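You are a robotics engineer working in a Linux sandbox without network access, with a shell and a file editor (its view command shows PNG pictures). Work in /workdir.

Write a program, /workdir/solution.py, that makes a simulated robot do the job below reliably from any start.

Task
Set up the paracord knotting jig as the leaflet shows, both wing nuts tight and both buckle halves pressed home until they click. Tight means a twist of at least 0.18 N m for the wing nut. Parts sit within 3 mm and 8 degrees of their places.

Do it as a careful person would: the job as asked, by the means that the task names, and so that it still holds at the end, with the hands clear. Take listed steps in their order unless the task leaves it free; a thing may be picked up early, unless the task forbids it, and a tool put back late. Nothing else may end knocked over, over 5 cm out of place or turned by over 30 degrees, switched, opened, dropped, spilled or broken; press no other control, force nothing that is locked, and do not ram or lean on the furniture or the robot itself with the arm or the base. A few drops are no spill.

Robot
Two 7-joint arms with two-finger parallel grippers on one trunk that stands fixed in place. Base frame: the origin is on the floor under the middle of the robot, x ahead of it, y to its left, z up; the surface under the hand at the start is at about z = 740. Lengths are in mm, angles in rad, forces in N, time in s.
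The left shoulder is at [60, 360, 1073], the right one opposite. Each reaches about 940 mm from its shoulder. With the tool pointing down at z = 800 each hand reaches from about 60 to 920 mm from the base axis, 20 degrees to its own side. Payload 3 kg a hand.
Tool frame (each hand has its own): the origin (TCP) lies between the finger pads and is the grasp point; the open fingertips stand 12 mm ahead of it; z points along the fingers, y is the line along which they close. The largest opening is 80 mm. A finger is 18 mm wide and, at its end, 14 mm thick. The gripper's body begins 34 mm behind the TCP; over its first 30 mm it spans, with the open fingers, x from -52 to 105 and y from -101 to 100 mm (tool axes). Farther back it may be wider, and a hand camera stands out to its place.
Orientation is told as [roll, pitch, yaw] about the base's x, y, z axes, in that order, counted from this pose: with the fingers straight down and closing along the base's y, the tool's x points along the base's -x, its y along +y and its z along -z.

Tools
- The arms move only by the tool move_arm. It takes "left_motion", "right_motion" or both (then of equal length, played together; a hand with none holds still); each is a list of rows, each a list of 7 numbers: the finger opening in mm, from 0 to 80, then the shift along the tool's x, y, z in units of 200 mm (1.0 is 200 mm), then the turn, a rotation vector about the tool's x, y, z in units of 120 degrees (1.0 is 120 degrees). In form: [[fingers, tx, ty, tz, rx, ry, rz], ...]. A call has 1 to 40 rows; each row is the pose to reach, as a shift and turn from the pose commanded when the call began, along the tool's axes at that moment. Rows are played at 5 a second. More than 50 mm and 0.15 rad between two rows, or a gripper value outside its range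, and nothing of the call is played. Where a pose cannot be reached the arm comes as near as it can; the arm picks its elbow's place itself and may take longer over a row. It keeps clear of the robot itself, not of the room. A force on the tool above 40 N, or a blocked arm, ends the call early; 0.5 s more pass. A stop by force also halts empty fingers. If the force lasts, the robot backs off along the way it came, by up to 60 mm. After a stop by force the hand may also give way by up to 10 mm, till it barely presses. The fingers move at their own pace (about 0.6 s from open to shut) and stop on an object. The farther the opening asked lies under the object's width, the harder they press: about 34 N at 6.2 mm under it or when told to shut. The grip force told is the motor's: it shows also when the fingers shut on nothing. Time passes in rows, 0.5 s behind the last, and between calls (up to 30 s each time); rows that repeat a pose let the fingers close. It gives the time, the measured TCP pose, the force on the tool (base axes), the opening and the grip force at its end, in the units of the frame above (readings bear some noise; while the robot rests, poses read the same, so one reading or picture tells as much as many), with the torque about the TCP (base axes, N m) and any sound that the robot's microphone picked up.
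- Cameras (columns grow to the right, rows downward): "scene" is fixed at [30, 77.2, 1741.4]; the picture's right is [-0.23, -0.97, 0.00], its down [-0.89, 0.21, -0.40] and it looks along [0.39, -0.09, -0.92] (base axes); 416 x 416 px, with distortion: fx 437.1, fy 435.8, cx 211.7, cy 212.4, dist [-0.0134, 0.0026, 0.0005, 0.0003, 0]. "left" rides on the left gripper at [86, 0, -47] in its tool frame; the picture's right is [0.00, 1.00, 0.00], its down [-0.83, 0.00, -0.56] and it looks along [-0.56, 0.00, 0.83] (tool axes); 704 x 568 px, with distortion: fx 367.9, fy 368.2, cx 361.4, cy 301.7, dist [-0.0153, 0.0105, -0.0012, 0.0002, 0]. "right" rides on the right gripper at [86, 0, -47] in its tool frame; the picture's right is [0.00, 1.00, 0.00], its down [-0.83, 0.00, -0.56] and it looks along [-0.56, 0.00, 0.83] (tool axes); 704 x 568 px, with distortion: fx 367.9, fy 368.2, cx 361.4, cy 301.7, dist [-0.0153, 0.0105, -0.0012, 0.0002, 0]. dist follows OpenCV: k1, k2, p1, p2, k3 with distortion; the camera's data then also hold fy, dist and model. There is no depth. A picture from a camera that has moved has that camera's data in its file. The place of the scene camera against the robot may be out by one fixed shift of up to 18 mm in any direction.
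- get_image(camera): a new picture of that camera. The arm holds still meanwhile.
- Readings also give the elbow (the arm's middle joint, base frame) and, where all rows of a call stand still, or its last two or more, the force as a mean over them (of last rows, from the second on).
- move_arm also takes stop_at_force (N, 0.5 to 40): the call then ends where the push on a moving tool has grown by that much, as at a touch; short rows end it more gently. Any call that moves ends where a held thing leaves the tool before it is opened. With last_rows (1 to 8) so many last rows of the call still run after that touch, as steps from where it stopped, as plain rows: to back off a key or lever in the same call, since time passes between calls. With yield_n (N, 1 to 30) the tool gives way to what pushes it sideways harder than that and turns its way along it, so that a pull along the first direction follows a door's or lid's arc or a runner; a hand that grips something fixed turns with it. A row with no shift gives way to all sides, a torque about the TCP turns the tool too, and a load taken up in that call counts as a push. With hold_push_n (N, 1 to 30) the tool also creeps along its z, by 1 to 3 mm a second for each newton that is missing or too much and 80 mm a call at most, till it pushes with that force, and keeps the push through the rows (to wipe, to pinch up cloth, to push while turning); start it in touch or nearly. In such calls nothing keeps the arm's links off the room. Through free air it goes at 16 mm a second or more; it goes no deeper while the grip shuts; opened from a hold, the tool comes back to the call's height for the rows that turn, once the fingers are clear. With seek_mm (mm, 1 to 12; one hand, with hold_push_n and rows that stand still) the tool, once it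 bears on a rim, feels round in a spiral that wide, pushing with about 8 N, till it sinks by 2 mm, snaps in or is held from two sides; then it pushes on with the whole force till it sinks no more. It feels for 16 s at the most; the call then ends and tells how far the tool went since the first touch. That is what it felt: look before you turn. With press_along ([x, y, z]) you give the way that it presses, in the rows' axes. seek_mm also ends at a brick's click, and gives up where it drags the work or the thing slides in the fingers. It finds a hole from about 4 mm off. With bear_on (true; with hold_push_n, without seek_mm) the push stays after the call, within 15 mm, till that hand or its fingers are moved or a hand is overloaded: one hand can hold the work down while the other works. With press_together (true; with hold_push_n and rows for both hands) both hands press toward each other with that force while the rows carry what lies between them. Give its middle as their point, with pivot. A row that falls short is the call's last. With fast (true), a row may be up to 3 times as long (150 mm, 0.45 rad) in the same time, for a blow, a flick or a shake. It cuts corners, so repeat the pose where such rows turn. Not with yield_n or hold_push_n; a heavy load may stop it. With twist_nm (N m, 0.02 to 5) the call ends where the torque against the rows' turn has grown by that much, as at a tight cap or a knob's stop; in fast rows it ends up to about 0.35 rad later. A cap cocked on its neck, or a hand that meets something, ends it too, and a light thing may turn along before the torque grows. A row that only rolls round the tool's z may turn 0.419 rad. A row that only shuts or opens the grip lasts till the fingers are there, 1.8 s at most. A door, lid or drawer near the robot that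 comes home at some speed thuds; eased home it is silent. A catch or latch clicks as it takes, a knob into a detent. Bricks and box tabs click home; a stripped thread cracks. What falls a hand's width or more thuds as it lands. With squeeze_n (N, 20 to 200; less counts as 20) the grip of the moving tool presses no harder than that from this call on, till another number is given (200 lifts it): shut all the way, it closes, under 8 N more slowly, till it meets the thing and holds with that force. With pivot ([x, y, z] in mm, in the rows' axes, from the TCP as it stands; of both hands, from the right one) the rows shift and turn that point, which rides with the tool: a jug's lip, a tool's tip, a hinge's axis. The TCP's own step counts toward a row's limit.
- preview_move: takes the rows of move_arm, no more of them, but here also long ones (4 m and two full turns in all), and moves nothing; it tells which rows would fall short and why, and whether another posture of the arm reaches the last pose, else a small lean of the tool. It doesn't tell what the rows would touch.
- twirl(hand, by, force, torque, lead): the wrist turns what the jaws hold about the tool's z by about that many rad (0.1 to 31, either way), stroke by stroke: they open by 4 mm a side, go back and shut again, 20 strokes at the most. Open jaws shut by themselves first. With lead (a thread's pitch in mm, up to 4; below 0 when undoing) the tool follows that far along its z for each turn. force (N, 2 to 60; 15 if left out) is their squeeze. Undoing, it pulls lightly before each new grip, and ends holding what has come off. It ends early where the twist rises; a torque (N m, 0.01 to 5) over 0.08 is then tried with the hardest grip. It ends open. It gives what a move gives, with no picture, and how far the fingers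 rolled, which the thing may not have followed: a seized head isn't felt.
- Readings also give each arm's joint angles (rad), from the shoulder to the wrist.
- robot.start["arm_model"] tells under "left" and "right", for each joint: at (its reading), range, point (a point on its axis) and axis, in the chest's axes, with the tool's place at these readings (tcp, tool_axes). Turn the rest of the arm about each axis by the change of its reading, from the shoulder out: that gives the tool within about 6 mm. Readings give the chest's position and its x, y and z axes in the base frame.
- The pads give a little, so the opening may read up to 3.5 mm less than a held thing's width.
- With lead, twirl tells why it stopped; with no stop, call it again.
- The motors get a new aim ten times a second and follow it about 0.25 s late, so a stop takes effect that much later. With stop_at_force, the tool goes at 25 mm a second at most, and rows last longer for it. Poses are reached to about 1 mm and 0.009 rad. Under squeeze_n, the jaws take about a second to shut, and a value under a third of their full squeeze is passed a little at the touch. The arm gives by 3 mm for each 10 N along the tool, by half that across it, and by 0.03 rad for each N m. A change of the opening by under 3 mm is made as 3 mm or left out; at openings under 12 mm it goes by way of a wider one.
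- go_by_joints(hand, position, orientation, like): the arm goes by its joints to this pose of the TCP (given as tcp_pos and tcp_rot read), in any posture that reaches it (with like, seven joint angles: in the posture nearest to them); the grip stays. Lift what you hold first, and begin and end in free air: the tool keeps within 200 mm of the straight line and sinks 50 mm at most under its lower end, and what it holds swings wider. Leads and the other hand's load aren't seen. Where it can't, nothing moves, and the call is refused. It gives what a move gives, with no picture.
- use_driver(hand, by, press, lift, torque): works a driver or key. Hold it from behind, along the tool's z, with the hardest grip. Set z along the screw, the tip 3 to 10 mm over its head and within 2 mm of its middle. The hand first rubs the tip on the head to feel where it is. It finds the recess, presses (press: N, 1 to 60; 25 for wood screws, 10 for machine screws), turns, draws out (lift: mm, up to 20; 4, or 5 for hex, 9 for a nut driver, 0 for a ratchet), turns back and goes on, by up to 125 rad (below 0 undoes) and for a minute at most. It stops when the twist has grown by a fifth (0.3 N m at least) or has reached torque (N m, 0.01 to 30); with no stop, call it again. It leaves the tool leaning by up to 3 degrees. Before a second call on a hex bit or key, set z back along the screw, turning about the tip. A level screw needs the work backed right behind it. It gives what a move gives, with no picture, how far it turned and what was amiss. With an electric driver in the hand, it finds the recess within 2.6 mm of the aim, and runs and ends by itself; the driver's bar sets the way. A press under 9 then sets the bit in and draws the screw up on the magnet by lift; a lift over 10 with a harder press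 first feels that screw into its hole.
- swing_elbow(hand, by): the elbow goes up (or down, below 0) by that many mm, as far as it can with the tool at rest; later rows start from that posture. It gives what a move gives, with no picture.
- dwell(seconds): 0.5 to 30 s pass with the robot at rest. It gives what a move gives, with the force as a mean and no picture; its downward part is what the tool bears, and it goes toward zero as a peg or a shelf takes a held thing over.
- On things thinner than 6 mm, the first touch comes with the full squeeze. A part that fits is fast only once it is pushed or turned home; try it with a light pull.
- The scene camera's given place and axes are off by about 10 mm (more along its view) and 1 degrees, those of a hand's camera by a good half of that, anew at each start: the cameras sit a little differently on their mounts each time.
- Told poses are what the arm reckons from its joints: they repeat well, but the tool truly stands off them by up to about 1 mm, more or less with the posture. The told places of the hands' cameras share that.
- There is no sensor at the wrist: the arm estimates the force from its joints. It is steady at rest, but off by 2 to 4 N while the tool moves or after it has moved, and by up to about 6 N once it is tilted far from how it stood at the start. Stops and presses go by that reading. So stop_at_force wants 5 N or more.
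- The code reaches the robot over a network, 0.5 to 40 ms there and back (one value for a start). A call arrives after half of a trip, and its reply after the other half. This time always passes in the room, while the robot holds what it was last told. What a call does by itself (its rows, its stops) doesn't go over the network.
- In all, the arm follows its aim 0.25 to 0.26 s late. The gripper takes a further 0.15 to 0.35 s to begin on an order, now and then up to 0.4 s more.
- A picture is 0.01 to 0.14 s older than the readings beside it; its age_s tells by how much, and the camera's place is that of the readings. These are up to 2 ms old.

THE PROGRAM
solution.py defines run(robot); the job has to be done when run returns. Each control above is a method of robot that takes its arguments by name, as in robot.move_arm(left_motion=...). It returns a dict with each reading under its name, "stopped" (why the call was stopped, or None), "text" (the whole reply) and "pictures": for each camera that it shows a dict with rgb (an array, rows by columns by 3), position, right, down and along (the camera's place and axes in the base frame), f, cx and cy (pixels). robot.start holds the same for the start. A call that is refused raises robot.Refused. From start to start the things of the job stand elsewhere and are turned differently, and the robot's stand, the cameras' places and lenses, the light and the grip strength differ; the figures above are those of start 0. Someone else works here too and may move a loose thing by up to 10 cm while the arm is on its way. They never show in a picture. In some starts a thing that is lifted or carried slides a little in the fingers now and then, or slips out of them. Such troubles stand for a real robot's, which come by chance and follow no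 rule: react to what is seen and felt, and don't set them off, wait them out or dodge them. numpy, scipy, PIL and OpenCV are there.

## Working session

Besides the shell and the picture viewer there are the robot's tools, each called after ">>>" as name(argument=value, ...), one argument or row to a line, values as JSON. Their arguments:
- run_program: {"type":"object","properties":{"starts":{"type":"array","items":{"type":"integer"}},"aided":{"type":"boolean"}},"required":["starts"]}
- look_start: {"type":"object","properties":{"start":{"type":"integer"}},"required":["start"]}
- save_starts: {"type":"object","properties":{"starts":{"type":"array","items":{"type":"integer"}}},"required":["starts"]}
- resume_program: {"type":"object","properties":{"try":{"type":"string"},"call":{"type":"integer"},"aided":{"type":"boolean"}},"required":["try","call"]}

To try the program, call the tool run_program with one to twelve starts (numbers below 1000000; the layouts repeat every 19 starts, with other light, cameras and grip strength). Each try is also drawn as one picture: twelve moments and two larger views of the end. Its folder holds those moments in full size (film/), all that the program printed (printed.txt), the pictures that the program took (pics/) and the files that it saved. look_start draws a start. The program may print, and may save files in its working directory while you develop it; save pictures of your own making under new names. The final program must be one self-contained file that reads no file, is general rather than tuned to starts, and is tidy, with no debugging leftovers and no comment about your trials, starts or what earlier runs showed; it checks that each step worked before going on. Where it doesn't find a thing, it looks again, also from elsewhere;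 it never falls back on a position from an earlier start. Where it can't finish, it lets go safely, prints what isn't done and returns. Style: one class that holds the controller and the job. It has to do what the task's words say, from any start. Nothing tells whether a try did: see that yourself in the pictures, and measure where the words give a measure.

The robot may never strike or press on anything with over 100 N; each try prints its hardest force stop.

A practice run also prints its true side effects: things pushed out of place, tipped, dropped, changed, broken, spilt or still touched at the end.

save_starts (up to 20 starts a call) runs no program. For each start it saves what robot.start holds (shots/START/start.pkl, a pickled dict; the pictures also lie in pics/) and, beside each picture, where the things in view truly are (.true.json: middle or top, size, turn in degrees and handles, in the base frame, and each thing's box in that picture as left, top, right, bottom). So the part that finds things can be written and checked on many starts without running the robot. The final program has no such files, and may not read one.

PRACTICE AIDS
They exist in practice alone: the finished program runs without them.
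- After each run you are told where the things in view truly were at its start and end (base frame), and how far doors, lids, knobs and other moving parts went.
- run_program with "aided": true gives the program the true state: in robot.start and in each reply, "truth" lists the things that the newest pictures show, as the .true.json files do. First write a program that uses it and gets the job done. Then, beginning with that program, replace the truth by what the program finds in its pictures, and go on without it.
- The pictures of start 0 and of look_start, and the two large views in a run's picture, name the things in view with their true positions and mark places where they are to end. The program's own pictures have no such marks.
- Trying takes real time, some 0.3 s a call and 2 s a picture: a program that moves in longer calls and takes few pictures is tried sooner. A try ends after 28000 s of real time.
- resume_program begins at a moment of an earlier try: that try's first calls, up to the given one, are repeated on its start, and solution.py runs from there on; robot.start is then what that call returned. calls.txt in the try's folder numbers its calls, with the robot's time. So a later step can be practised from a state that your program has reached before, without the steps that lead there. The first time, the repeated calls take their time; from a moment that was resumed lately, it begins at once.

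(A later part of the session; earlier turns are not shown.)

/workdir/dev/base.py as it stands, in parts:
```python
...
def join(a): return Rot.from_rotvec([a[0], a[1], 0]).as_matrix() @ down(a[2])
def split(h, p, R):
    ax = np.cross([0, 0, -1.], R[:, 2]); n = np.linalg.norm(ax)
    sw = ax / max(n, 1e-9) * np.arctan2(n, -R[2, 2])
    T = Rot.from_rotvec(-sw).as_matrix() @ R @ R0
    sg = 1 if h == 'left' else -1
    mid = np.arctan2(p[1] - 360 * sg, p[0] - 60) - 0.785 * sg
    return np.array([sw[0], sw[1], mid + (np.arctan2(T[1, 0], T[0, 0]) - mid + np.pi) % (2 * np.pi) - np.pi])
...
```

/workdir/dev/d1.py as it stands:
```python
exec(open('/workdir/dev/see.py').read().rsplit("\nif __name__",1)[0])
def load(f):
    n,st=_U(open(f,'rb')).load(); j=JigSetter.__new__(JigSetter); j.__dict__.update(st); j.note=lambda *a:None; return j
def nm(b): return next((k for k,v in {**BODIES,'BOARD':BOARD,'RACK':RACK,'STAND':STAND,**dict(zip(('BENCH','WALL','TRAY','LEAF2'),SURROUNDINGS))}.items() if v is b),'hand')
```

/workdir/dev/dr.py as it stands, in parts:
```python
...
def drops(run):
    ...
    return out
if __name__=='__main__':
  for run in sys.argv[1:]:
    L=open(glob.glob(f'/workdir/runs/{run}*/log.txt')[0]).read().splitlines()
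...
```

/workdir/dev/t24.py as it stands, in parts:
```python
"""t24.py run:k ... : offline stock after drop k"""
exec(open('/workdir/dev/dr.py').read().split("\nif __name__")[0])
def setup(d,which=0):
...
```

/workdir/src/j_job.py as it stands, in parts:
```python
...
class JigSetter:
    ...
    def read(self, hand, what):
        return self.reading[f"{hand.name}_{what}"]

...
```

>>> run_program(
  starts=[56,59,64,68],
  aided=true,
)

```text
start 56: the program ran to its end; ended at 6832 s after 2817 calls; force stops 0; side effects: knot rod on the floor; picture: runs/040_start56/film.png
truly, at the start (base frame, mm): jig board middle [510.0, 25.0, 772.0], turned -90.0 degrees; red end block middle [378.0, 197.0, 763.0], turned 15.0 degrees; nylon collar middle [353.0, 137.0, 744.0], turned -21.0 degrees; blue end block middle [314.0, -108.0, 764.0], turned -76.0 degrees; nylon collar middle [293.0, -234.0, 744.0], turned 124.0 degrees; rod block middle [394.0, 65.0, 758.0], turned -174.0 degrees; knotting rod middle [510.0, 349.0, 792.0], turned -90.0 degrees; cord peg middle [368.0, 407.0, 760.0], turned -157.0 degrees; knotting rod middle [510.0, 301.0, 792.0], turned -90.0 degrees; cord peg middle [285.0, 143.0, 760.0], turned 1.0 degrees; knotting rod middle [460.0, 349.0, 792.0], turned -90.0 degrees; cord peg middle [301.0, 392.0, 760.0], turned 27.0 degrees; knotting rod middle [460.0, 301.0, 792.0], turned -90.0 degrees; cord peg middle [571.0, 289.0, 747.0], turned 88.0 degrees; core ball middle [360.0, -203.0, 754.0], turned -20.0 degrees; rod spacer middle [304.0, 60.0, 745.0], turned -165.0 degrees
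truly, at the end (base frame, mm): jig board middle [505.0, 20.0, 772.0], turned -92.0 degrees; red end block middle [414.0, 154.0, 760.0], turned -65.0 degrees; nylon collar middle [488.0, 195.0, 764.0], turned -10.0 degrees; blue end block middle [482.0, -24.0, 784.0], turned 88.0 degrees; nylon collar middle [481.0, -52.0, 790.0], turned 62.0 degrees; rod block middle [501.0, -131.0, 764.0], turned 178.0 degrees; cord peg middle [543.0, 14.0, 766.0], turned -68.0 degrees; knotting rod middle [392.0, 29.0, 745.0], turned 142.0 degrees; cord peg middle [420.0, 45.0, 747.0], turned 150.0 degrees; knotting rod middle [520.0, -25.0, 765.0], turned -169.0 degrees; cord peg middle [545.0, 69.0, 766.0], turned 25.0 degrees; knotting rod middle [376.0, -9.0, 787.0], turned -25.0 degrees; cord peg middle [443.0, 111.0, 756.0], turned -54.0 degrees; rod spacer middle [349.0, 15.0, 756.0], turned -148.0 degrees; lacing fid middle [541.0, -41.0, 785.0], turned -153.0 degrees; pronged buckle middle [346.0, 10.0, 745.0], turned -18.0 degrees
 180  364.9 SKIP red block
 847 1837.2 SKIP orange buckle
1333 3000.8 SKIP rod
1603 3781.5 SKIP rod
1868 4558.9 SKIP rod
2137 5319.1 SKIP rod
2273 5627.7 SKIP spacer
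2564 6257.0 SKIP peg
2706 6583.1 SKIP peg
2817 calls 6832.5 s, drops 18

start 59: the program ran to its end; ended at 4662 s after 2152 calls; force stops 0; side effects: none; picture: runs/040_start59/film.png
truly, at the start (base frame, mm): jig board middle [560.0, -25.0, 772.0], turned -90.0 degrees; red end block middle [369.0, 104.0, 763.0], turned -79.0 degrees; nylon collar middle [687.0, 268.0, 744.0], turned 94.0 degrees; blue end block middle [426.0, -219.0, 764.0], turned -123.0 degrees; nylon collar middle [455.0, -126.0, 744.0], turned -155.0 degrees; rod block middle [409.0, 5.0, 758.0], turned -95.0 degrees; knotting rod middle [560.0, 299.0, 792.0], turned -90.0 degrees; cord peg middle [351.0, 194.0, 760.0], turned -122.0 degrees; knotting rod middle [560.0, 251.0, 792.0], turned -90.0 degrees; cord peg middle [478.0, 362.0, 760.0], turned 105.0 degrees; knotting rod middle [510.0, 299.0, 792.0], turned -90.0 degrees; cord peg middle [670.0, 351.0, 760.0], turned -91.0 degrees; knotting rod middle [510.0, 251.0, 792.0], turned -90.0 degrees; cord peg middle [437.0, 93.0, 760.0], turned -46.0 degrees; core ball middle [545.0, -465.0, 754.0], turned 12.0 degrees; rod spacer middle [388.0, -82.0, 745.0], turned 91.0 degrees
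truly, at the end (base frame, mm): jig board middle [559.0, -27.0, 772.0], turned -90.0 degrees; blue end block middle [393.0, -44.0, 764.0], turned -26.0 degrees; nylon collar middle [538.0, -101.0, 764.0], turned 70.0 degrees; rod block middle [560.0, -177.0, 764.0], turned -90.0 degrees; knotting rod middle [573.0, -163.0, 810.0], turned -102.0 degrees; cord peg middle [597.0, 23.0, 766.0], turned -123.0 degrees; knotting rod middle [404.0, -20.0, 745.0], turned -117.0 degrees; cord peg middle [598.0, -32.0, 766.0], turned -165.0 degrees; knotting rod middle [573.0, -191.0, 810.0], turned -180.0 degrees; cord peg middle [432.0, -5.0, 747.0], turned -157.0 degrees; knotting rod middle [445.0, 11.0, 745.0], turned -128.0 degrees; core ball middle [560.0, -177.0, 795.0], turned -155.0 degrees; rod spacer middle [557.0, -178.0, 847.0], turned 91.0 degrees; lacing fid middle [597.0, -86.0, 785.0], turned 62.0 degrees; hollow buckle middle [629.0, -358.0, 745.0], turned 9.0 degrees; wing nut middle [538.0, -100.0, 805.0], turned 164.0 degrees
 242  481.8 SKIP blue block
 897 1864.0 SKIP purple buckle
1405 3005.4 SKIP rod
1550 3355.4 SKIP rod
2075 4500.8 SKIP peg
2152 calls 4662.2 s, drops 17

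start 64: the program ran to its end; ended at 4372 s after 1961 calls; force stops 0; side effects: knot ball on the floor; picture: runs/040_start64/film.png
truly, at the start (base frame, mm): jig board middle [510.0, 25.0, 772.0], turned -90.0 degrees; red end block middle [276.0, 108.0, 763.0], turned -89.0 degrees; nylon collar middle [298.0, 248.0, 744.0], turned 65.0 degrees; blue end block middle [282.0, -154.0, 764.0], turned 87.0 degrees; nylon collar middle [422.0, -358.0, 744.0], turned 22.0 degrees; rod block middle [363.0, 161.0, 758.0], turned 10.0 degrees; knotting rod middle [510.0, 349.0, 792.0], turned -90.0 degrees; cord peg middle [379.0, 232.0, 760.0], turned 153.0 degrees; knotting rod middle [510.0, 301.0, 792.0], turned -90.0 degrees; cord peg middle [303.0, 379.0, 760.0], turned 41.0 degrees; knotting rod middle [460.0, 349.0, 792.0], turned -90.0 degrees; cord peg middle [422.0, 226.0, 760.0], turned 36.0 degrees; knotting rod middle [460.0, 301.0, 792.0], turned -90.0 degrees; cord peg middle [645.0, 362.0, 760.0], turned 53.0 degrees; core ball middle [390.0, -130.0, 754.0], turned 86.0 degrees; rod spacer middle [310.0, -10.0, 745.0], turned 7.0 degrees
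truly, at the end (base frame, mm): jig board middle [509.0, 24.0, 772.0], turned -88.0 degrees; red end block middle [484.0, 171.0, 783.0], turned -87.0 degrees; nylon collar middle [489.0, -49.0, 790.0], turned 65.0 degrees; blue end block middle [488.0, -21.0, 784.0], turned 92.0 degrees; nylon collar middle [483.0, 199.0, 790.0], turned 33.0 degrees; rod block middle [513.0, -126.0, 764.0], turned -88.0 degrees; knotting rod middle [527.0, -111.0, 809.0], turned -100.0 degrees; cord peg middle [547.0, 20.0, 766.0], turned 153.0 degrees; knotting rod middle [189.0, 35.0, 51.0], turned 128.0 degrees; cord peg middle [543.0, 185.0, 766.0], turned 12.0 degrees; knotting rod middle [527.0, -140.0, 809.0], turned -177.0 degrees; cord peg middle [546.0, 75.0, 766.0], turned -145.0 degrees; knotting rod middle [498.0, -111.0, 809.0], turned -8.0 degrees; cord peg middle [548.0, 129.0, 767.0], turned -89.0 degrees; rod spacer middle [513.0, -125.0, 849.0], turned 2.0 degrees; lacing fid middle [549.0, -35.0, 785.0], turned -12.0 degrees
 992 2104.8 SKIP ball
1516 3423.5 SKIP rod
1961 calls 4371.9 s, drops 18

start 68: the program ran to its end; ended at 5317 s after 2496 calls; force stops 0; side effects: none; picture: runs/040_start68/film.png
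truly, at the start (base frame, mm): jig board middle [560.0, -25.0, 772.0], turned -90.0 degrees; red end block middle [385.0, 133.0, 763.0], turned -102.0 degrees; nylon collar middle [457.0, 52.0, 744.0], turned -113.0 degrees; blue end block middle [379.0, -162.0, 764.0], turned 70.0 degrees; nylon collar middle [669.0, -297.0, 744.0], turned 51.0 degrees; rod block middle [430.0, -47.0, 758.0], turned 169.0 degrees; knotting rod middle [567.0, 310.0, 792.0], turned -94.0 degrees; cord peg middle [318.0, 198.0, 760.0], turned -130.0 degrees; knotting rod middle [564.0, 262.0, 792.0], turned -94.0 degrees; cord peg middle [714.0, 351.0, 760.0], turned -173.0 degrees; knotting rod middle [518.0, 314.0, 792.0], turned -94.0 degrees; cord peg middle [352.0, 216.0, 760.0], turned 0.0 degrees; knotting rod middle [514.0, 266.0, 792.0], turned -94.0 degrees; cord peg middle [639.0, 347.0, 760.0], turned -15.0 degrees; core ball middle [509.0, -262.0, 754.0], turned 5.0 degrees; rod spacer middle [345.0, 18.0, 745.0], turned -86.0 degrees
truly, at the end (base frame, mm): jig board middle [557.0, -26.0, 772.0], turned -90.0 degrees; red end block middle [536.0, 121.0, 783.0], turned -91.0 degrees; nylon collar middle [377.0, 47.0, 751.0], turned 67.0 degrees; blue end block middle [535.0, -71.0, 784.0], turned 90.0 degrees; nylon collar middle [536.0, 150.0, 790.0], turned 66.0 degrees; rod block middle [458.0, -152.0, 768.0], turned 103.0 degrees; knotting rod middle [567.0, 310.0, 792.0], turned -94.0 degrees; cord peg middle [595.0, 24.0, 766.0], turned -174.0 degrees; knotting rod middle [564.0, 262.0, 792.0], turned -94.0 degrees; cord peg middle [595.0, 79.0, 766.0], turned 25.0 degrees; knotting rod middle [518.0, 314.0, 792.0], turned -94.0 degrees; cord peg middle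 [596.0, 135.0, 766.0], turned 103.0 degrees; knotting rod middle [514.0, 266.0, 792.0], turned -94.0 degrees; cord peg middle [595.0, -31.0, 766.0], turned -15.0 degrees; core ball middle [509.0, -262.0, 754.0], turned 5.0 degrees; rod spacer middle [344.0, 17.0, 745.0], turned -86.0 degrees
 367  738.1 SKIP collar
 988 2223.3 SKIP orange buckle
1159 2605.5 SKIP purple buckle
1293 2899.9 SKIP rod block
1417 3153.5 SKIP ball
1541 3412.0 SKIP rod
1665 3662.2 SKIP rod
1789 3904.5 SKIP rod
1913 4141.3 SKIP rod
2496 calls 5317.5 s, drops 13
```

```bash
cd /workdir
export OMP_NUM_THREADS=1 OPENBLAS_NUM_THREADS=1; cat > dev/dr2.py <<'E'
"""dr2.py run...: per drop the troubles that followed"""
exec(open('/workdir/dev/dr.py').read().split("\nif __name__")[0])
for run in sys.argv[1:]:
    L=open(f'/workdir/runs/{run}/log.txt').read().splitlines(); I=[i for i,l in enumerate(L) if 'DROP' in l]; D=drops(run)
    for k,(a,b) in enumerate(zip(I,I[1:]+[len(L)])):
        seg=L[a+2:b]; end=next((i for i,l in enumerate(seg) if ' shows ' in l or 'SKIP' in l or 'strokes' in l or 'unload' in l),len(seg)-1)
        tr=[re.sub(r'the |hand |did not get there: stopped in row \d+ \(\w+ hand\)|; the comm.*','',l[9:])[:48] for l in seg[:end] if l.startswith('Trouble') and 'purpose' not in l]
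        t=D[k].true if k<len(D) else None
        if tr or 'SKIP' in seg[end]: print(run[4:],k,L[a].split()[0],' '.join(L[a].split()[3:]),t and ([round(x) for x in t['centre']],t.get('tilt')),'SKIP' if 'SKIP' in seg[end] else 'ok',tr)
E
python dev/dr2.py 040_start56 040_start59 040_start64 040_start68 | sed 's/\. / /g' | cut -c1-260
```

```text
start56 0 55 red block [468 195 881.] ([414, 151, 760], 90) SKIP ['red block was not found', 'red block was not found', 'red block was not found']
start56 9 1091 rod [ 487 -145 865.] ([486, -144, 829], 0) SKIP ['rod does not go into its place', 'right : force on tool changed by as much as was ', 'rod does not go into its place']
start56 10 1344 rod [506 287 943.] ([413, 644, 5], 90) SKIP ['rod does not go into its place', 'rod does not go into its place', 'rod does not go into its place']
start56 11 1612 rod [ 516 -145 888.] ([518, -147, 829], 0) SKIP ['rod does not go into its place', 'rod does not go into its place', 'rod does not go into its place']
start56 12 1879 rod [508 -54 944.] ([520, -25, 765], 90) SKIP ['right : force on tool changed by as much as was ', 'rod does not go into its place', 'rod does not go into its place']
start56 13 2148 spacer [383 -15 896.] ([349, 15, 756], 0) SKIP ['spacer was not found', 'spacer was not found', 'spacer was not found']
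start56 16 2421 peg [410 -0 940.] ([420, 45, 747], 89) SKIP ['fingers met something on way to peg', 'fingers met something on way to peg', 'right : force on tool changed by as much as was ']
start56 17 2719 fid [540 -41 824.] None ok ['left missed fid']
start59 1 117 blue block [410 7 860.] ([397, -54, 768], 67) SKIP ['blue block was not found', 'blue block was not found', 'blue block was not found']
start59 8 970 ball [ 560 -176 824.] ([546, -162, 795], 132) ok ['ball was not found']
start59 9 1062 rod [ 574 -129 944.] ([601, -134, 765], 90) ok ['right missed rod']
start59 11 1559 spacer [ 560 -177 895.] ([558, -179, 847], 12) ok ['spacer was not found']
start59 14 1807 peg [432 12 922.] ([435, -16, 747], 89) ok ['left : force on tool changed by as much as was a']
start59 15 1932 peg [430 0 801.] ([432, -5, 747], 89) SKIP ['fingers met something on way to peg', 'fingers met something on way to peg', 'fingers met something on way to peg']
start64 3 254 collar [333 195 844.] ([294, 244, 744], 0) ok ['collar was not found']
start64 9 867 ball [ 500 -123 856.] ([39, -577, 14], 57) SKIP ['ball was not found', 'ball was not found', 'ball was not found']
start64 10 1005 rod [518 144 944.] ([551, 163, 765], 90) ok ['rod cannot be reached']
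start64 12 1201 rod [483 -95 896.] ([189, 35, 51], 90) ok ['rod does not go into its place']
start68 3 378 wing nut [433 -86 848.] None ok ['right missed wing nut', 'left missed wing nut']
start68 5 792 orange buckle [ 345 -301 846.] None ok ['orange buckle was not found']
start68 6 1011 purple buckle [481 -10 904.] None SKIP ['right missed purple buckle', 'left missed purple buckle', 'right missed purple buckle']
start68 7 1168 rod block [ 511 -129 890.] ([458, -152, 768], 90) SKIP ['rod block was not found', 'rod block was not found', 'rod block was not found']
start68 12 2366 fid [594 -86 841.] None SKIP ['fid cannot be reached', 'fid cannot be reached', 'fid cannot be reached']
```

```bash
cd /workdir && ls && ls src dev | head -100 && wc -l src/*.py
```

```text
dev
pics
runs
shots
solution.py
src
start0
dev:
FP.pkl
P0.pkl
ba.py
base.py
build.py
c1.py
c2.py
c3.py
c4.py
c5.py
c6.py
cal0.pkl
cal19.pkl
ck.pkl
d1.py
dr.py
dr2.py
dv.py
e1.py
e2.py
e3.py
e4.py
e5.py
ed.py
f1.py
f2.py
harness.py
jt.py
lg.sh
lib.py
m1.py
m10.py
m11.py
m2.py
m3.py
m4.py
m5.py
m6.py
m7.py
m8.py
m9.py
p1.py
p2.py
p3.py
p4.py
pics.py
racks.pkl
s1.py
see.py
st.py
st2.py
st3.py
t1.py
t10.py
t11.py
t12.py
t13.py
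t2.py
t20.py
t21.py
t22.py
t23.py
t24.py
t25.py
t26.py
t27.py
t28.py
t3.py
t4.py
t5.py
t6.py
t7.py
t8.py
t9.py
tr.sh
util.py
v
x1.py
x2.py
x3.py
x4.py
x5.py
x6.py
x7.py
x8.py

src:
a_geom.py
b_shape.py
c_view.py
d_parts.py
e_hand.py
f_colour.py
g_find.py
h_space.py
i_steps.py
j_job.py
    76 src/a_geom.py
    67 src/b_shape.py
   184 src/c_view.py
   115 src/d_parts.py
    69 src/e_hand.py
    40 src/f_colour.py
   243 src/g_find.py
   105 src/h_space.py
   152 src/i_steps.py
   859 src/j_job.py
  1910 total
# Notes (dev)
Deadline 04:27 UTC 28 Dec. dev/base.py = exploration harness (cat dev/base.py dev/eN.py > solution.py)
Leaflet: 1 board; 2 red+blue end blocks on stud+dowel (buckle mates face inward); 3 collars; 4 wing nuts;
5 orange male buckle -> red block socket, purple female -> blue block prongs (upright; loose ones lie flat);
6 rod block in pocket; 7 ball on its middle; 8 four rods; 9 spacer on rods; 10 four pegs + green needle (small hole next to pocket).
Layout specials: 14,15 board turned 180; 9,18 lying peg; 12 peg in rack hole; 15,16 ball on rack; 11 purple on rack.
Board identical in all layouts (checked to 0.1mm). calibrate() in src/e_hand.py works on all 38 hands with 3 views (yaw 0, .8 + pitch .55; fingers OPEN); dev/cal19.pkl; loaded(i) gives calibrated views.
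```

```bash
cd /workdir && wc -c src/*.py && cat src/a_geom.py src/b_shape.py src/c_view.py src/d_parts.py
```

```text
  1769 src/a_geom.py
  3222 src/b_shape.py
  9383 src/c_view.py
  6615 src/d_parts.py
  3626 src/e_hand.py
  1836 src/f_colour.py
 14055 src/g_find.py
  4970 src/h_space.py
  8749 src/i_steps.py
 48418 src/j_job.py
102643 total
import re
from contextlib import suppress
from functools import cache
from itertools import product
from types import SimpleNamespace as Record

import cv2
import numpy as np
from scipy.ndimage import gaussian_filter
from scipy.spatial import ConvexHull
from scipy.spatial.transform import Rotation

# ---------------------------------------------------------------- poses (4 x 4, mm)

X, Y, Z = np.eye(3)
TOOL_DOWN = np.diag([-1.0, 1.0, -1.0])


def pose(position=(0, 0, 0), turn=(0, 0, 0)):
    """A pose from a position and a rotation vector or matrix."""
    turn = np.asarray(turn, float)
    result = np.eye(4)
    result[:3, :3] = turn if turn.ndim == 2 else Rotation.from_rotvec(turn).as_matrix()
    result[:3, 3] = position
    return result


def flat(x, y, z, yaw=0.0):
    return pose((x, y, z), Z * yaw)


def inverse(T):
    return np.linalg.inv(T)


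def apply(T, points):
    return np.asarray(points, float) @ T[:3, :3].T + T[:3, 3]


def moved(T, shift):
    return pose(T[:3, 3] + shift, T[:3, :3])


def turn_of(T):
    return Rotation.from_matrix(T[:3, :3]).as_rotvec()


def yaw_of(T):
    return np.arctan2(T[1, 0], T[0, 0])


def wrap(angle, period=2 * np.pi):
    return (angle + period / 2) % period - period / 2


def norm(v):
    return np.linalg.norm(v, axis=-1)


def unit(v):
    return v / np.maximum(norm(v), 1e-9)[..., None]


def changed(record, **fields):
    return Record(**{**vars(record), **fields})


def other_than(records, *left_out):
    return [record for record in records if not any(record is other for other in left_out)]


def tool_pose(position, yaw=0.0, lean=0.0):
    """The tool pointing down; a lean above 0 lowers its camera side."""
    return flat(*position, yaw) @ pose(turn=TOOL_DOWN) @ pose(turn=-Y * lean)


# ---------------------------------------------------------------- shapes: convex pieces and surface marks

def box(xs, ys, zs):
    return np.array([(x, y, z) for x in xs for y in ys for z in zs], float)


def circle(x, y, z, radius, count=24):
    a = np.arange(count) * 2 * np.pi / count
    return np.column_stack([x + radius * np.cos(a), y + radius * np.sin(a), np.full(count, z)])


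def rectangle(x, y, z, length, width):
    return np.array([(x + i * length / 2, y + j * width / 2, z) for i, j in ((1, 1), (-1, 1), (-1, -1), (1, -1))])


def lathe(profile, x=0.0, y=0.0):
    """A convex body of revolution from (height, radius) pairs."""
    return np.vstack([circle(x, y, z, radius) for z, radius in profile])


def shape(pieces, marks=(), step=1.5):
    """Points along all edges, with the normals of the two faces that meet there.

    Marks are closed outlines on faces, anticlockwise as seen from outside."""
    edges, planes = [], []
    for piece in pieces:
        hull = ConvexHull(piece)
        planes.append(np.unique(hull.equations.round(4), axis=0))
        normals = hull.equations[:, :3]
        for face, others in enumerate(hull.neighbors):
            for corner, other in enumerate(others):
                if other > face and normals[face] @ normals[other] < 0.9999:
                    edges.append((*piece[np.delete(hull.simplices[face], corner)], normals[face], normals[other], 0))
    for mark in marks:
        out = unit(np.cross(mark[1] - mark[0], mark[2] - mark[1]))
        edges += [(a, b, out, out, 1) for a, b in zip(mark, np.roll(mark, 1, axis=0))]
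    rows = []
    for a, b, first, second, is_mark in edges:
        length = norm(b - a)
        count = max(1, round(length / step))
        for t in (np.arange(count) + 0.5) / count:
            rows.append([*(a + t * (b - a)), *(b - a) / length, *first, *second, is_mark, length / count / step])
    rows = np.array(rows)
    sparse = rows[np.unique(np.floor(rows[:, :3] / 4), axis=0, return_index=True)[1], :3]
    return Record(sparse=np.vstack([sparse, *pieces]), points=rows[:, :3], along=rows[:, 3:6], first=rows[:, 6:9], second=rows[:, 9:12],
                  mark=rows[:, 12] > 0, weight=rows[:, 13], crease=(rows[:, 6:9] * rows[:, 9:12]).sum(1) < 0.6,
                  planes=np.vstack(planes), starts=np.cumsum([0] + [len(p) for p in planes[:-1]]), pieces=pieces)


def only(body, chosen):
    """The same body with only the chosen edge points."""
    keys = "points", "along", "first", "second", "mark", "weight", "crease"
    return changed(body, **{key: getattr(body, key)[chosen] for key in keys})


def hidden(body, T, points, eye):
    """Which of the points the body at pose T hides from the eye."""
    back = inverse(T)
    near = apply(back, points) @ body.planes[:, :3].T + body.planes[:, 3] + 0.15
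    far = body.planes[:, :3] @ apply(back, eye) + body.planes[:, 3] + 0.15
    with np.errstate(divide="ignore", invalid="ignore"):
        t = near / (near - far)
    enters = np.maximum.reduceat(np.where(near > 0, np.where(far > 0, 2.0, t), 0.0), body.starts, axis=1)
    leaves = np.minimum.reduceat(np.where((near <= 0) & (far > 0), t, 1.0), body.starts, axis=1)
    return (enters < leaves).any(1)


# ---------------------------------------------------------------- pictures and edge fitting

def told_pose(picture):
    u, _, v = np.linalg.svd(np.column_stack([picture[key] for key in ("right", "down", "along")]))
    return pose(picture["position"], u @ v)


def make_view(picture, told, mount=np.eye(4)):
    """A picture freed of distortion, with its camera's pose; mount corrects the told pose."""
    rgb = np.asarray(picture["rgb"], np.float32)
    lens = np.array([[picture["f"], 0, picture["cx"]], [0, picture.get("fy", picture["f"]), picture["cy"]], [0, 0, 1]])
    maps = cv2.initUndistortRectifyMap(lens, np.array(picture.get("dist", [0.0] * 5)), None, lens, rgb.shape[1::-1], 5)
    image = cv2.remap(rgb, *maps, cv2.INTER_CUBIC, borderMode=cv2.BORDER_REPLICATE).clip(0, 255)
    return Record(image=image, told=told, camera=told @ mount, lens=lens, focal=lens.diagonal()[:2],
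                  blockers=[], masks={}, fields={})


def behind(view, blockers):
    """The same view, with these (body, pose) in the way."""
    return changed(view, blockers=blockers, masks={})


def project(view, points):
    local = apply(inverse(view.camera), points)
    return local[..., :2] / np.maximum(local[..., 2:], 1.0) * view.focal + view.lens[:2, 2]


def sample(image, pixels):
    grid = np.asarray(pixels, np.float32).reshape(len(pixels), -1, 2)
    values = cv2.remap(image, grid, None, cv2.INTER_LINEAR, borderMode=cv2.BORDER_REPLICATE)
    return values.reshape(*np.shape(pixels)[:-1], -1)


def in_sight(view, points, border=4):
    pixels = project(view, points)
    seen = (pixels > border).all(1) & (pixels < np.array(view.image.shape[1::-1]) - 1 - border).all(1)
    for body, T in view.blockers:
        if seen.any():
            seen[seen] = ~hidden(body, T, points[seen], view.camera[:3, 3])
    return seen


def outline(view, body, T):
    """The body's edge points that show in the view, or None; share is the part not cut off or covered."""
    eye = view.camera[:3, 3]
    sight = unit(apply(inverse(T), eye) - body.points)
    first, second = (body.first * sight).sum(1), (body.second * sight).sum(1)
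    rim = (first > 0) != (second > 0)
    facing = np.minimum(first, second) > 0.12
    index = np.flatnonzero(rim | facing & (body.crease | body.mark))
    index = index[~hidden(body, T, apply(T, body.points[index]), eye)]
    points = apply(T, body.points[index])
    tangent = project(view, points + 0.5 * body.along[index] @ T[:3, :3].T) - project(view, points)
    length = 2 * norm(tangent) * norm(points - eye) / view.focal[0]
    weight = body.weight[index] * np.minimum(length, 1) * np.where(rim | body.mark, 1.0, 0.4)[index]
    seen = in_sight(view, points)
    if seen.sum() < 8:
        return None
    tangent = unit(tangent[seen])
    return Record(points=points[seen], pixels=project(view, points[seen]), tangent=tangent, weight=weight[seen],
                  normal=tangent[:, ::-1] * [1, -1], share=weight[seen].sum() / weight.sum())


def stress_colour(values):
    """Changes of colour count more than changes of brightness, which shadows make too."""
    return 1.5 * values - values.mean(-1, keepdims=True)


def find_edges(view, line, reach):
    """For each outline point the offset (px) of the best edge along its normal, and that edge's strength."""
    steps = np.arange(-reach - 1.5, reach + 1.6, 0.5)
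    spots = (line.pixels[:, None, None] + steps[:, None, None] * line.normal[:, None, None]
             + np.array([-1.0, 0.0, 1.0])[:, None] * line.tangent[:, None, None])
    profile = sample(view.image, spots).mean(2)
    slope = profile[:, 3:] + profile[:, 2:-1] - profile[:, 1:-2] - profile[:, :-3]
    strength = norm(stress_colour(slope / (profile.mean(1, keepdims=True) + 12))) / 2
    left, middle, right = strength[:, :-2], strength[:, 1:-1], strength[:, 2:]
    at = (steps[2:-3] + steps[3:-2]) / 2
    peaks = np.where((middle >= left) & (middle > right), middle, 0.0)
    best = np.argmax(peaks / (peaks + 0.25) * np.exp(-0.5 * (at / reach) ** 2), axis=1)
    a, b, c, peak = (v[np.arange(len(best)), best] for v in (left, middle, right, peaks))
    return at[best] + np.clip(0.25 * (a - c) / np.minimum(a - 2 * b + c, -1e-6), -0.25, 0.25), peak


def pixel_rates(view, line, T):
    """How far each outline point moves along its normal (px) per mm and rad of the frame T."""
    local = apply(inverse(view.camera), line.points)
    scaled = line.normal * view.focal / local[:, 2:]
    push = np.column_stack([scaled, -(scaled * local[:, :2]).sum(1) / local[:, 2]]) @ view.camera[:3, :3].T
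    return np.hstack([push @ T[:3, :3], np.cross(line.points - T[:3, 3], push) @ T[:3, :3]])


def edge_trust(offset, strength, reach):
    return strength ** 2 / (strength ** 2 + 0.12 ** 2) / (1 + (offset / (0.3 * reach)) ** 2)


def support(view, body, T):
    """The part of the outline that lies on edges of the picture, and the part that is in sight."""
    line = outline(view, body, T)
    if line is None:
        return 0.0, 0.0
    offset, strength = find_edges(view, line, 2)
    hits = strength ** 2 / (strength ** 2 + 0.1 ** 2) * np.exp(-0.5 * (offset / 0.8) ** 2)
    return np.average(hits, weights=line.weight), line.share


def refine(views, body, T, frame, slack, reaches=(4, 3, 2, 1.5, 1.5)):
    """Fit the pose to the edges. It may shift and turn in the given frame by about slack (3 mm, 3 rad)."""
    slack, state = np.asarray(slack, float), np.zeros(6)
    held = inverse(frame) @ T
    for reach in reaches:
        now = frame @ pose(state[:3], state[3:])
        found = [(v, line) for v in views if (line := outline(v, body, now @ held))]
        if not found:
            break
        rates = np.vstack([pixel_rates(v, line, now) for v, line in found]) * slack
        offset, strength = np.hstack([find_edges(v, line, reach) for v, line in found])
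        weight = np.hstack([line.weight for _, line in found])
        step, drift = np.zeros(6), state / np.maximum(slack, 1e-9)
        for width in (2.0, 1.3, 1.0):
            trust = weight * edge_trust(offset - rates @ step, strength, reach * width)
            step = np.linalg.solve(rates.T * trust @ rates + np.eye(6), rates.T @ (trust * offset) - drift)
        state += step * slack
    return frame @ pose(state[:3], state[3:]) @ held


def firmness(view, body, T):
    """How firmly the edges in the view hold the pose: the inverse of its covariance, in its own axes."""
    line = outline(view, body, T)
    if line is None:
        return np.zeros((6, 6))
    rates = pixel_rates(view, line, T)
    return rates.T * (line.weight * edge_trust(*find_edges(view, line, 1.5), 1.5)) @ rates


def edge_field(view, blur):
    """Per pixel the three entries of the colour gradient's tensor."""
    if blur not in view.fields:
        smooth = stress_colour(np.log(cv2.GaussianBlur(view.image, (0, 0), blur) + 12))
        gx, gy = (cv2.Sobel(smooth, cv2.CV_32F, *d) * (0.25 * blur) for d in ((1, 0), (0, 1)))
        view.fields[blur] = np.dstack([(gx * gx).sum(2), (gx * gy).sum(2), (gy * gy).sum(2)])
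    return view.fields[blur]


def edge_response(view, pixels, normals, blur):
    """How clearly an edge runs through each pixel at right angles to its normal, from 0 to 1."""
    xx, xy, yy = np.moveaxis(sample(edge_field(view, blur), pixels), -1, 0)
    nx, ny = np.moveaxis(normals, -1, 0)
    across = np.maximum(xx * nx * nx + 2 * xy * nx * ny + yy * ny * ny, 0)
    edge = np.maximum(np.sqrt(across) - np.sqrt(np.maximum(xx + yy - across, 0)), 0)
    return edge / (edge + 0.2)


def glance(view, body, rotations, positions, blur):
    """A quick measure of support for many poses at once."""
    sight = unit(((view.camera[:3, 3] - positions)[:, None] @ rotations) - body.points)
    first, second = (body.first * sight).sum(2), (body.second * sight).sum(2)
    weight = np.where((first > 0) != (second > 0), 1, (np.minimum(first, second) > 0.12) * np.maximum(body.mark, 0.4 * body.crease))
    pixels, ahead = (project(view, points @ rotations.transpose(0, 2, 1) + positions[:, None])
                     for points in (body.points, body.points + body.along))
    edges = edge_response(view, pixels, unit(ahead - pixels)[..., ::-1] * [1, -1], blur)
    edges = np.where(sample(clear_mask(view), pixels)[..., 0] > 0.5, edges, 0.1)
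    return (edges * weight).sum(1) / (weight.sum(1) + 2)


def sweep(view, body, poses, span, axes=(X, Y), blur=1.2):
    """Slide each pose by up to span along two axes; gives (score, pose) of its best place, best first."""
    results = []
    for T in poses:
        line = outline(view, body, T)
        if line is None:
            continue
        keep = slice(None, None, 1 + len(line.points) // 160)
        points, pixels = line.points[keep], line.pixels[keep]
        step = 1.3 * blur * norm(T[:3, 3] - view.camera[:3, 3]) / view.focal[0]
        ticks = np.arange(-int(span / step), int(span / step) + 1) * step
        shifts = np.array([(a, b) for a in ticks for b in ticks])
        rates = np.stack([project(view, points + axis) - pixels for axis in axes], 1)
        edges = edge_response(view, pixels[:, None] + shifts @ rates, line.normal[keep, None], blur)
        scores = np.average(edges, axis=0, weights=line.weight[keep])
        results.append((scores.max(), moved(T, shifts[scores.argmax()] @ np.array(axes))))
    return sorted(results, key=lambda r: -r[0])


# ---------------------------------------------------------------- the jig (origins on the parts' undersides, z up)

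def both(half):
    return -half, half


TABLE = 740.0
STUDS = {"red": -175.0, "blue": 73.0}
STUD_Y, STUD_HEIGHT = -22.0, 44.0
PEG_HOLES, FID_HOLE, HOLE_Y = (-160.0, -105.0, -50.0, 5.0), 60.0, 38.0
POCKET_X, BOARD_HEIGHT = 150.0, 20.0
BOARD_HALF, RACK_HALF = np.array([200.0, 55.0]), np.array([105.0, 48.0])
ROD_PLACES = [(i * 14.5, j * 14.5) for i in (1, -1) for j in (1, -1)]

BOARD = shape(
    [box(both(200), both(55), (-18.4, 0))]
    + [lathe([(0, 2.9), (43, 2.9)], x, STUD_Y) for x in STUDS.values()]
    + [lathe([(0, 2.9), (11, 2.9)], x, STUD_Y) for x in (STUDS["red"] + 30, STUDS["blue"] - 30)],
    [circle(x, HOLE_Y, 0, 4.2) for x in PEG_HOLES]
    + [circle(FID_HOLE, HOLE_Y, 0, 3.4), rectangle(-60, 14.1, 0, 260.2, 12.2), rectangle(POCKET_X, 0, 0, 57.2, 57.2)],
    step=2.5)

RULER = shape([box((-191, 71), (7.5, 20.7), (-1, 0))], step=300)
RACK = shape([box(both(105), both(48), (-BOARD_HEIGHT, 0))], step=2.5)
RACK_HOLES = {"rod": [(x, y) for x in (-75.5, -25, 25, 75.5) for y in both(24)], "fid": [(75, 20), (-75, -20)]}
LEAFLET = shape([apply(pose(turn=Y * 0.56), box((0, 3), both(212), (0, 300)))], step=4)
STAND = shape([*LEAFLET.pieces, box((0, 185), both(212), (0, 3))], step=4)
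STAND_COVER = shape([piece * (1, 1.03, 1) for piece in STAND.pieces], step=400)
SURROUNDINGS = [shape([piece], step=4000) for piece in (  # from the foot of the leaflet, behind the board's middle
    box(both(2000), both(2000), (-40, 0)),  # the bench
    box((196, 400), both(2000), (0, 2000)),  # the wall, with its light switch
    box((-330, 195), (-2000, -550), (0, 70)), box((-20, 195), (-2000, -550), (0, 270)))]  # the next workplace


def prongs(x, zs):
    return [box((x - 2.1, x + 2.1), (y - 2, y + 2), zs) for y in (-8.7, 0, 8.7)]


def strap_loop(z):
    sides = [box(both(3.6), (sign * 11.7, sign * 14.8), (z, z + 6)) for sign in (1, -1)]
    return sides + [box(both(3.4), both(14.8), (z + 6, z + 10.6))]


def square_plate(half, height, hole, *more):
    return shape([box(both(half), both(half), (0, height))], [circle(*p, height, hole) for p in ROD_PLACES] + [*more])


END_BLOCK, MATE_X = box(both(43.9), both(19.9), (0, 26)), 33.0
END_HOLES = [circle(x, 0, 26, 3.6) for x in (-28, 2)]
WING = [(6.5, 2.5), (15.0, 6.9), (17.7, 19.1), (12.0, 20.0), (6.5, 9.0)]
BODIES = {
    "red block": shape([END_BLOCK, box((27.9, 38.1), both(14.8), (26, 45.8))],
                       END_HOLES + [rectangle(MATE_X, 0, 45.8, 6.6, 23.4)]),
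    "blue block": shape([END_BLOCK, box((27.9, 38.1), both(14.8), (26, 30)), *prongs(MATE_X, (30, 47.7))], END_HOLES),
    "collar": shape([lathe([(0, 10.05), (1, 11.05), (8.7, 11.05), (9.7, 10.05)])], [circle(0, 0, 9, 3.5)], 1.0),
    "wing nut": shape([lathe([(0, 7.4), (11, 7.4)])]
                      + [np.array([(x, sign * r, z) for r, z in WING for x in both(1.5)]) for sign in (1, -1)],
                      [circle(0, 0, 11, 3.2)], 1.0),
    "orange buckle": shape([box(both(5.2), both(14.8), (16.5, 26.2)), *prongs(0, (0, 16.5)), *strap_loop(26.2)], step=1.0),
    "purple buckle": shape([box(both(5.2), both(14.8), zs) for zs in ((0, 18.3), (18.3, 21.8))] + strap_loop(21.8),
                           [rectangle(0, 0, 0, 6.6, 23.2)[::-1]], 1.0),
    "rod block": square_plate(28, 36, 5.45, circle(0, 0, 36, 6.05)),
    "ball": shape([lathe([(14.25 * (1 - np.cos(a)), 14.25 * np.sin(a) + 0.01) for a in np.linspace(0, np.pi, 13)])]),
    "rod": shape([lathe([(0, 3.2), (1.8, 5), (82.7, 5)]), lathe([(82.7, 3), (94, 3), (95.4, 1.85)])]),
    "spacer": square_plate(25, 10, 3.75),
    "peg": shape([lathe([(0, 2.25), (1.6, 3.85), (15.2, 3.85)]), lathe([(15.2, 6.85), (17.8, 6.85), (22.3, 4.8)]),
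                  lathe([(22.3, 4.8), (27.3, 4.8)]),
                  lathe([(27.3, 4.8), (30.5, 6.85), (38.6, 6.85), (40.7, 4.9)])], [circle(0, 0, 40.7, 4.9)], 1.0),
    "fid": shape([lathe([(0, 1.5), (1.4, 2.9), (66, 2.9), (79.7, 0.85)])]),
}


def rest(body, turn, period, level=0.0, seat=0.0):
    """A way to lie: the part's pose over its middle on the ground, its extent and the turn that repeats it.

    Level is the height at which its colour shows best from above, seat how deep it stands in a rack's hole."""
    corners = apply(pose(turn=turn), np.vstack(body.pieces))
    low, high = corners.min(0), corners.max(0)
    volumes = np.array([ConvexHull(piece).volume for piece in body.pieces])
    bulky = [piece for piece, share in zip(body.pieces, volumes / volumes.max()) if share > 0.045]
    core, skin = (np.vstack([scale * piece[::1 + len(piece) // 9] + (1 - scale) * piece.mean(0) for piece in bulky])
                  for scale in (0.55, 0.92))
    return Record(pose=pose([*-(low + high)[:2] / 2, -low[2] - seat], turn), size=high - low, period=period, seat=seat,
                  upright=not np.any(turn), rolled=abs(pose(turn=turn)[2, 1]) > 0.25,
                  level=(level or 0.7 * (high - low)[2]) - seat, body=only(body, body.points[:, 2] >= seat - 0.1),
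                  core=core[core[:, 2] >= seat], skin=skin)


def make_kind(name, count, tone, level, period, rolls=(), seat=0.0):
    """A kind of part. It may stand in a rack or on the ground, or lie on its side, rolled by one of these angles."""
    body = BODIES[name]
    standing = rest(body, Z * 0, period, level)
    lying = [rest(body, turn_of(pose(turn=Y * np.pi / 2) @ pose(turn=Z * roll)), 2 * np.pi) for roll in rolls]
    return Record(name=name, count=count, tone=tone, body=body, period=period, standing=standing, lying=[*lying, None][0],
                  rests=[rest(body, Z * 0, period, level, seat)] * (seat > 0) + [standing, *lying])


KINDS = {kind.name: kind for kind in [
    make_kind("red block", 1, "red", 22, 2 * np.pi),
    make_kind("blue block", 1, "blue", 22, 2 * np.pi),
    make_kind("collar", 2, "white", 8, 0),
    make_kind("wing nut", 2, "steel", 14, np.pi, [0, 0.17, -0.17, 0.34, -0.34]),
    make_kind("orange buckle", 1, "red", 32, np.pi, [0], 15),
    make_kind("purple buckle", 1, "purple", 27, np.pi, [0], 15),
    make_kind("rod block", 1, "dark wood", 30, np.pi / 2),
    make_kind("ball", 1, "yellow", 17, 0),
    make_kind("rod", 4, "steel", 89, 0, [0], 15),
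    make_kind("spacer", 1, "black", 8, np.pi / 2),
    make_kind("peg", 4, "yellow", 37, 0, [0], 15),
    make_kind("fid", 1, "green", 60, 0, [0], 15),
]}
SEARCH_ORDER = ["red block", "blue block", "rod block", "spacer", "ball", "collar", "orange buckle", "purple buckle",
                "peg", "fid", "rod", "wing nut"]  # the plainest first
```

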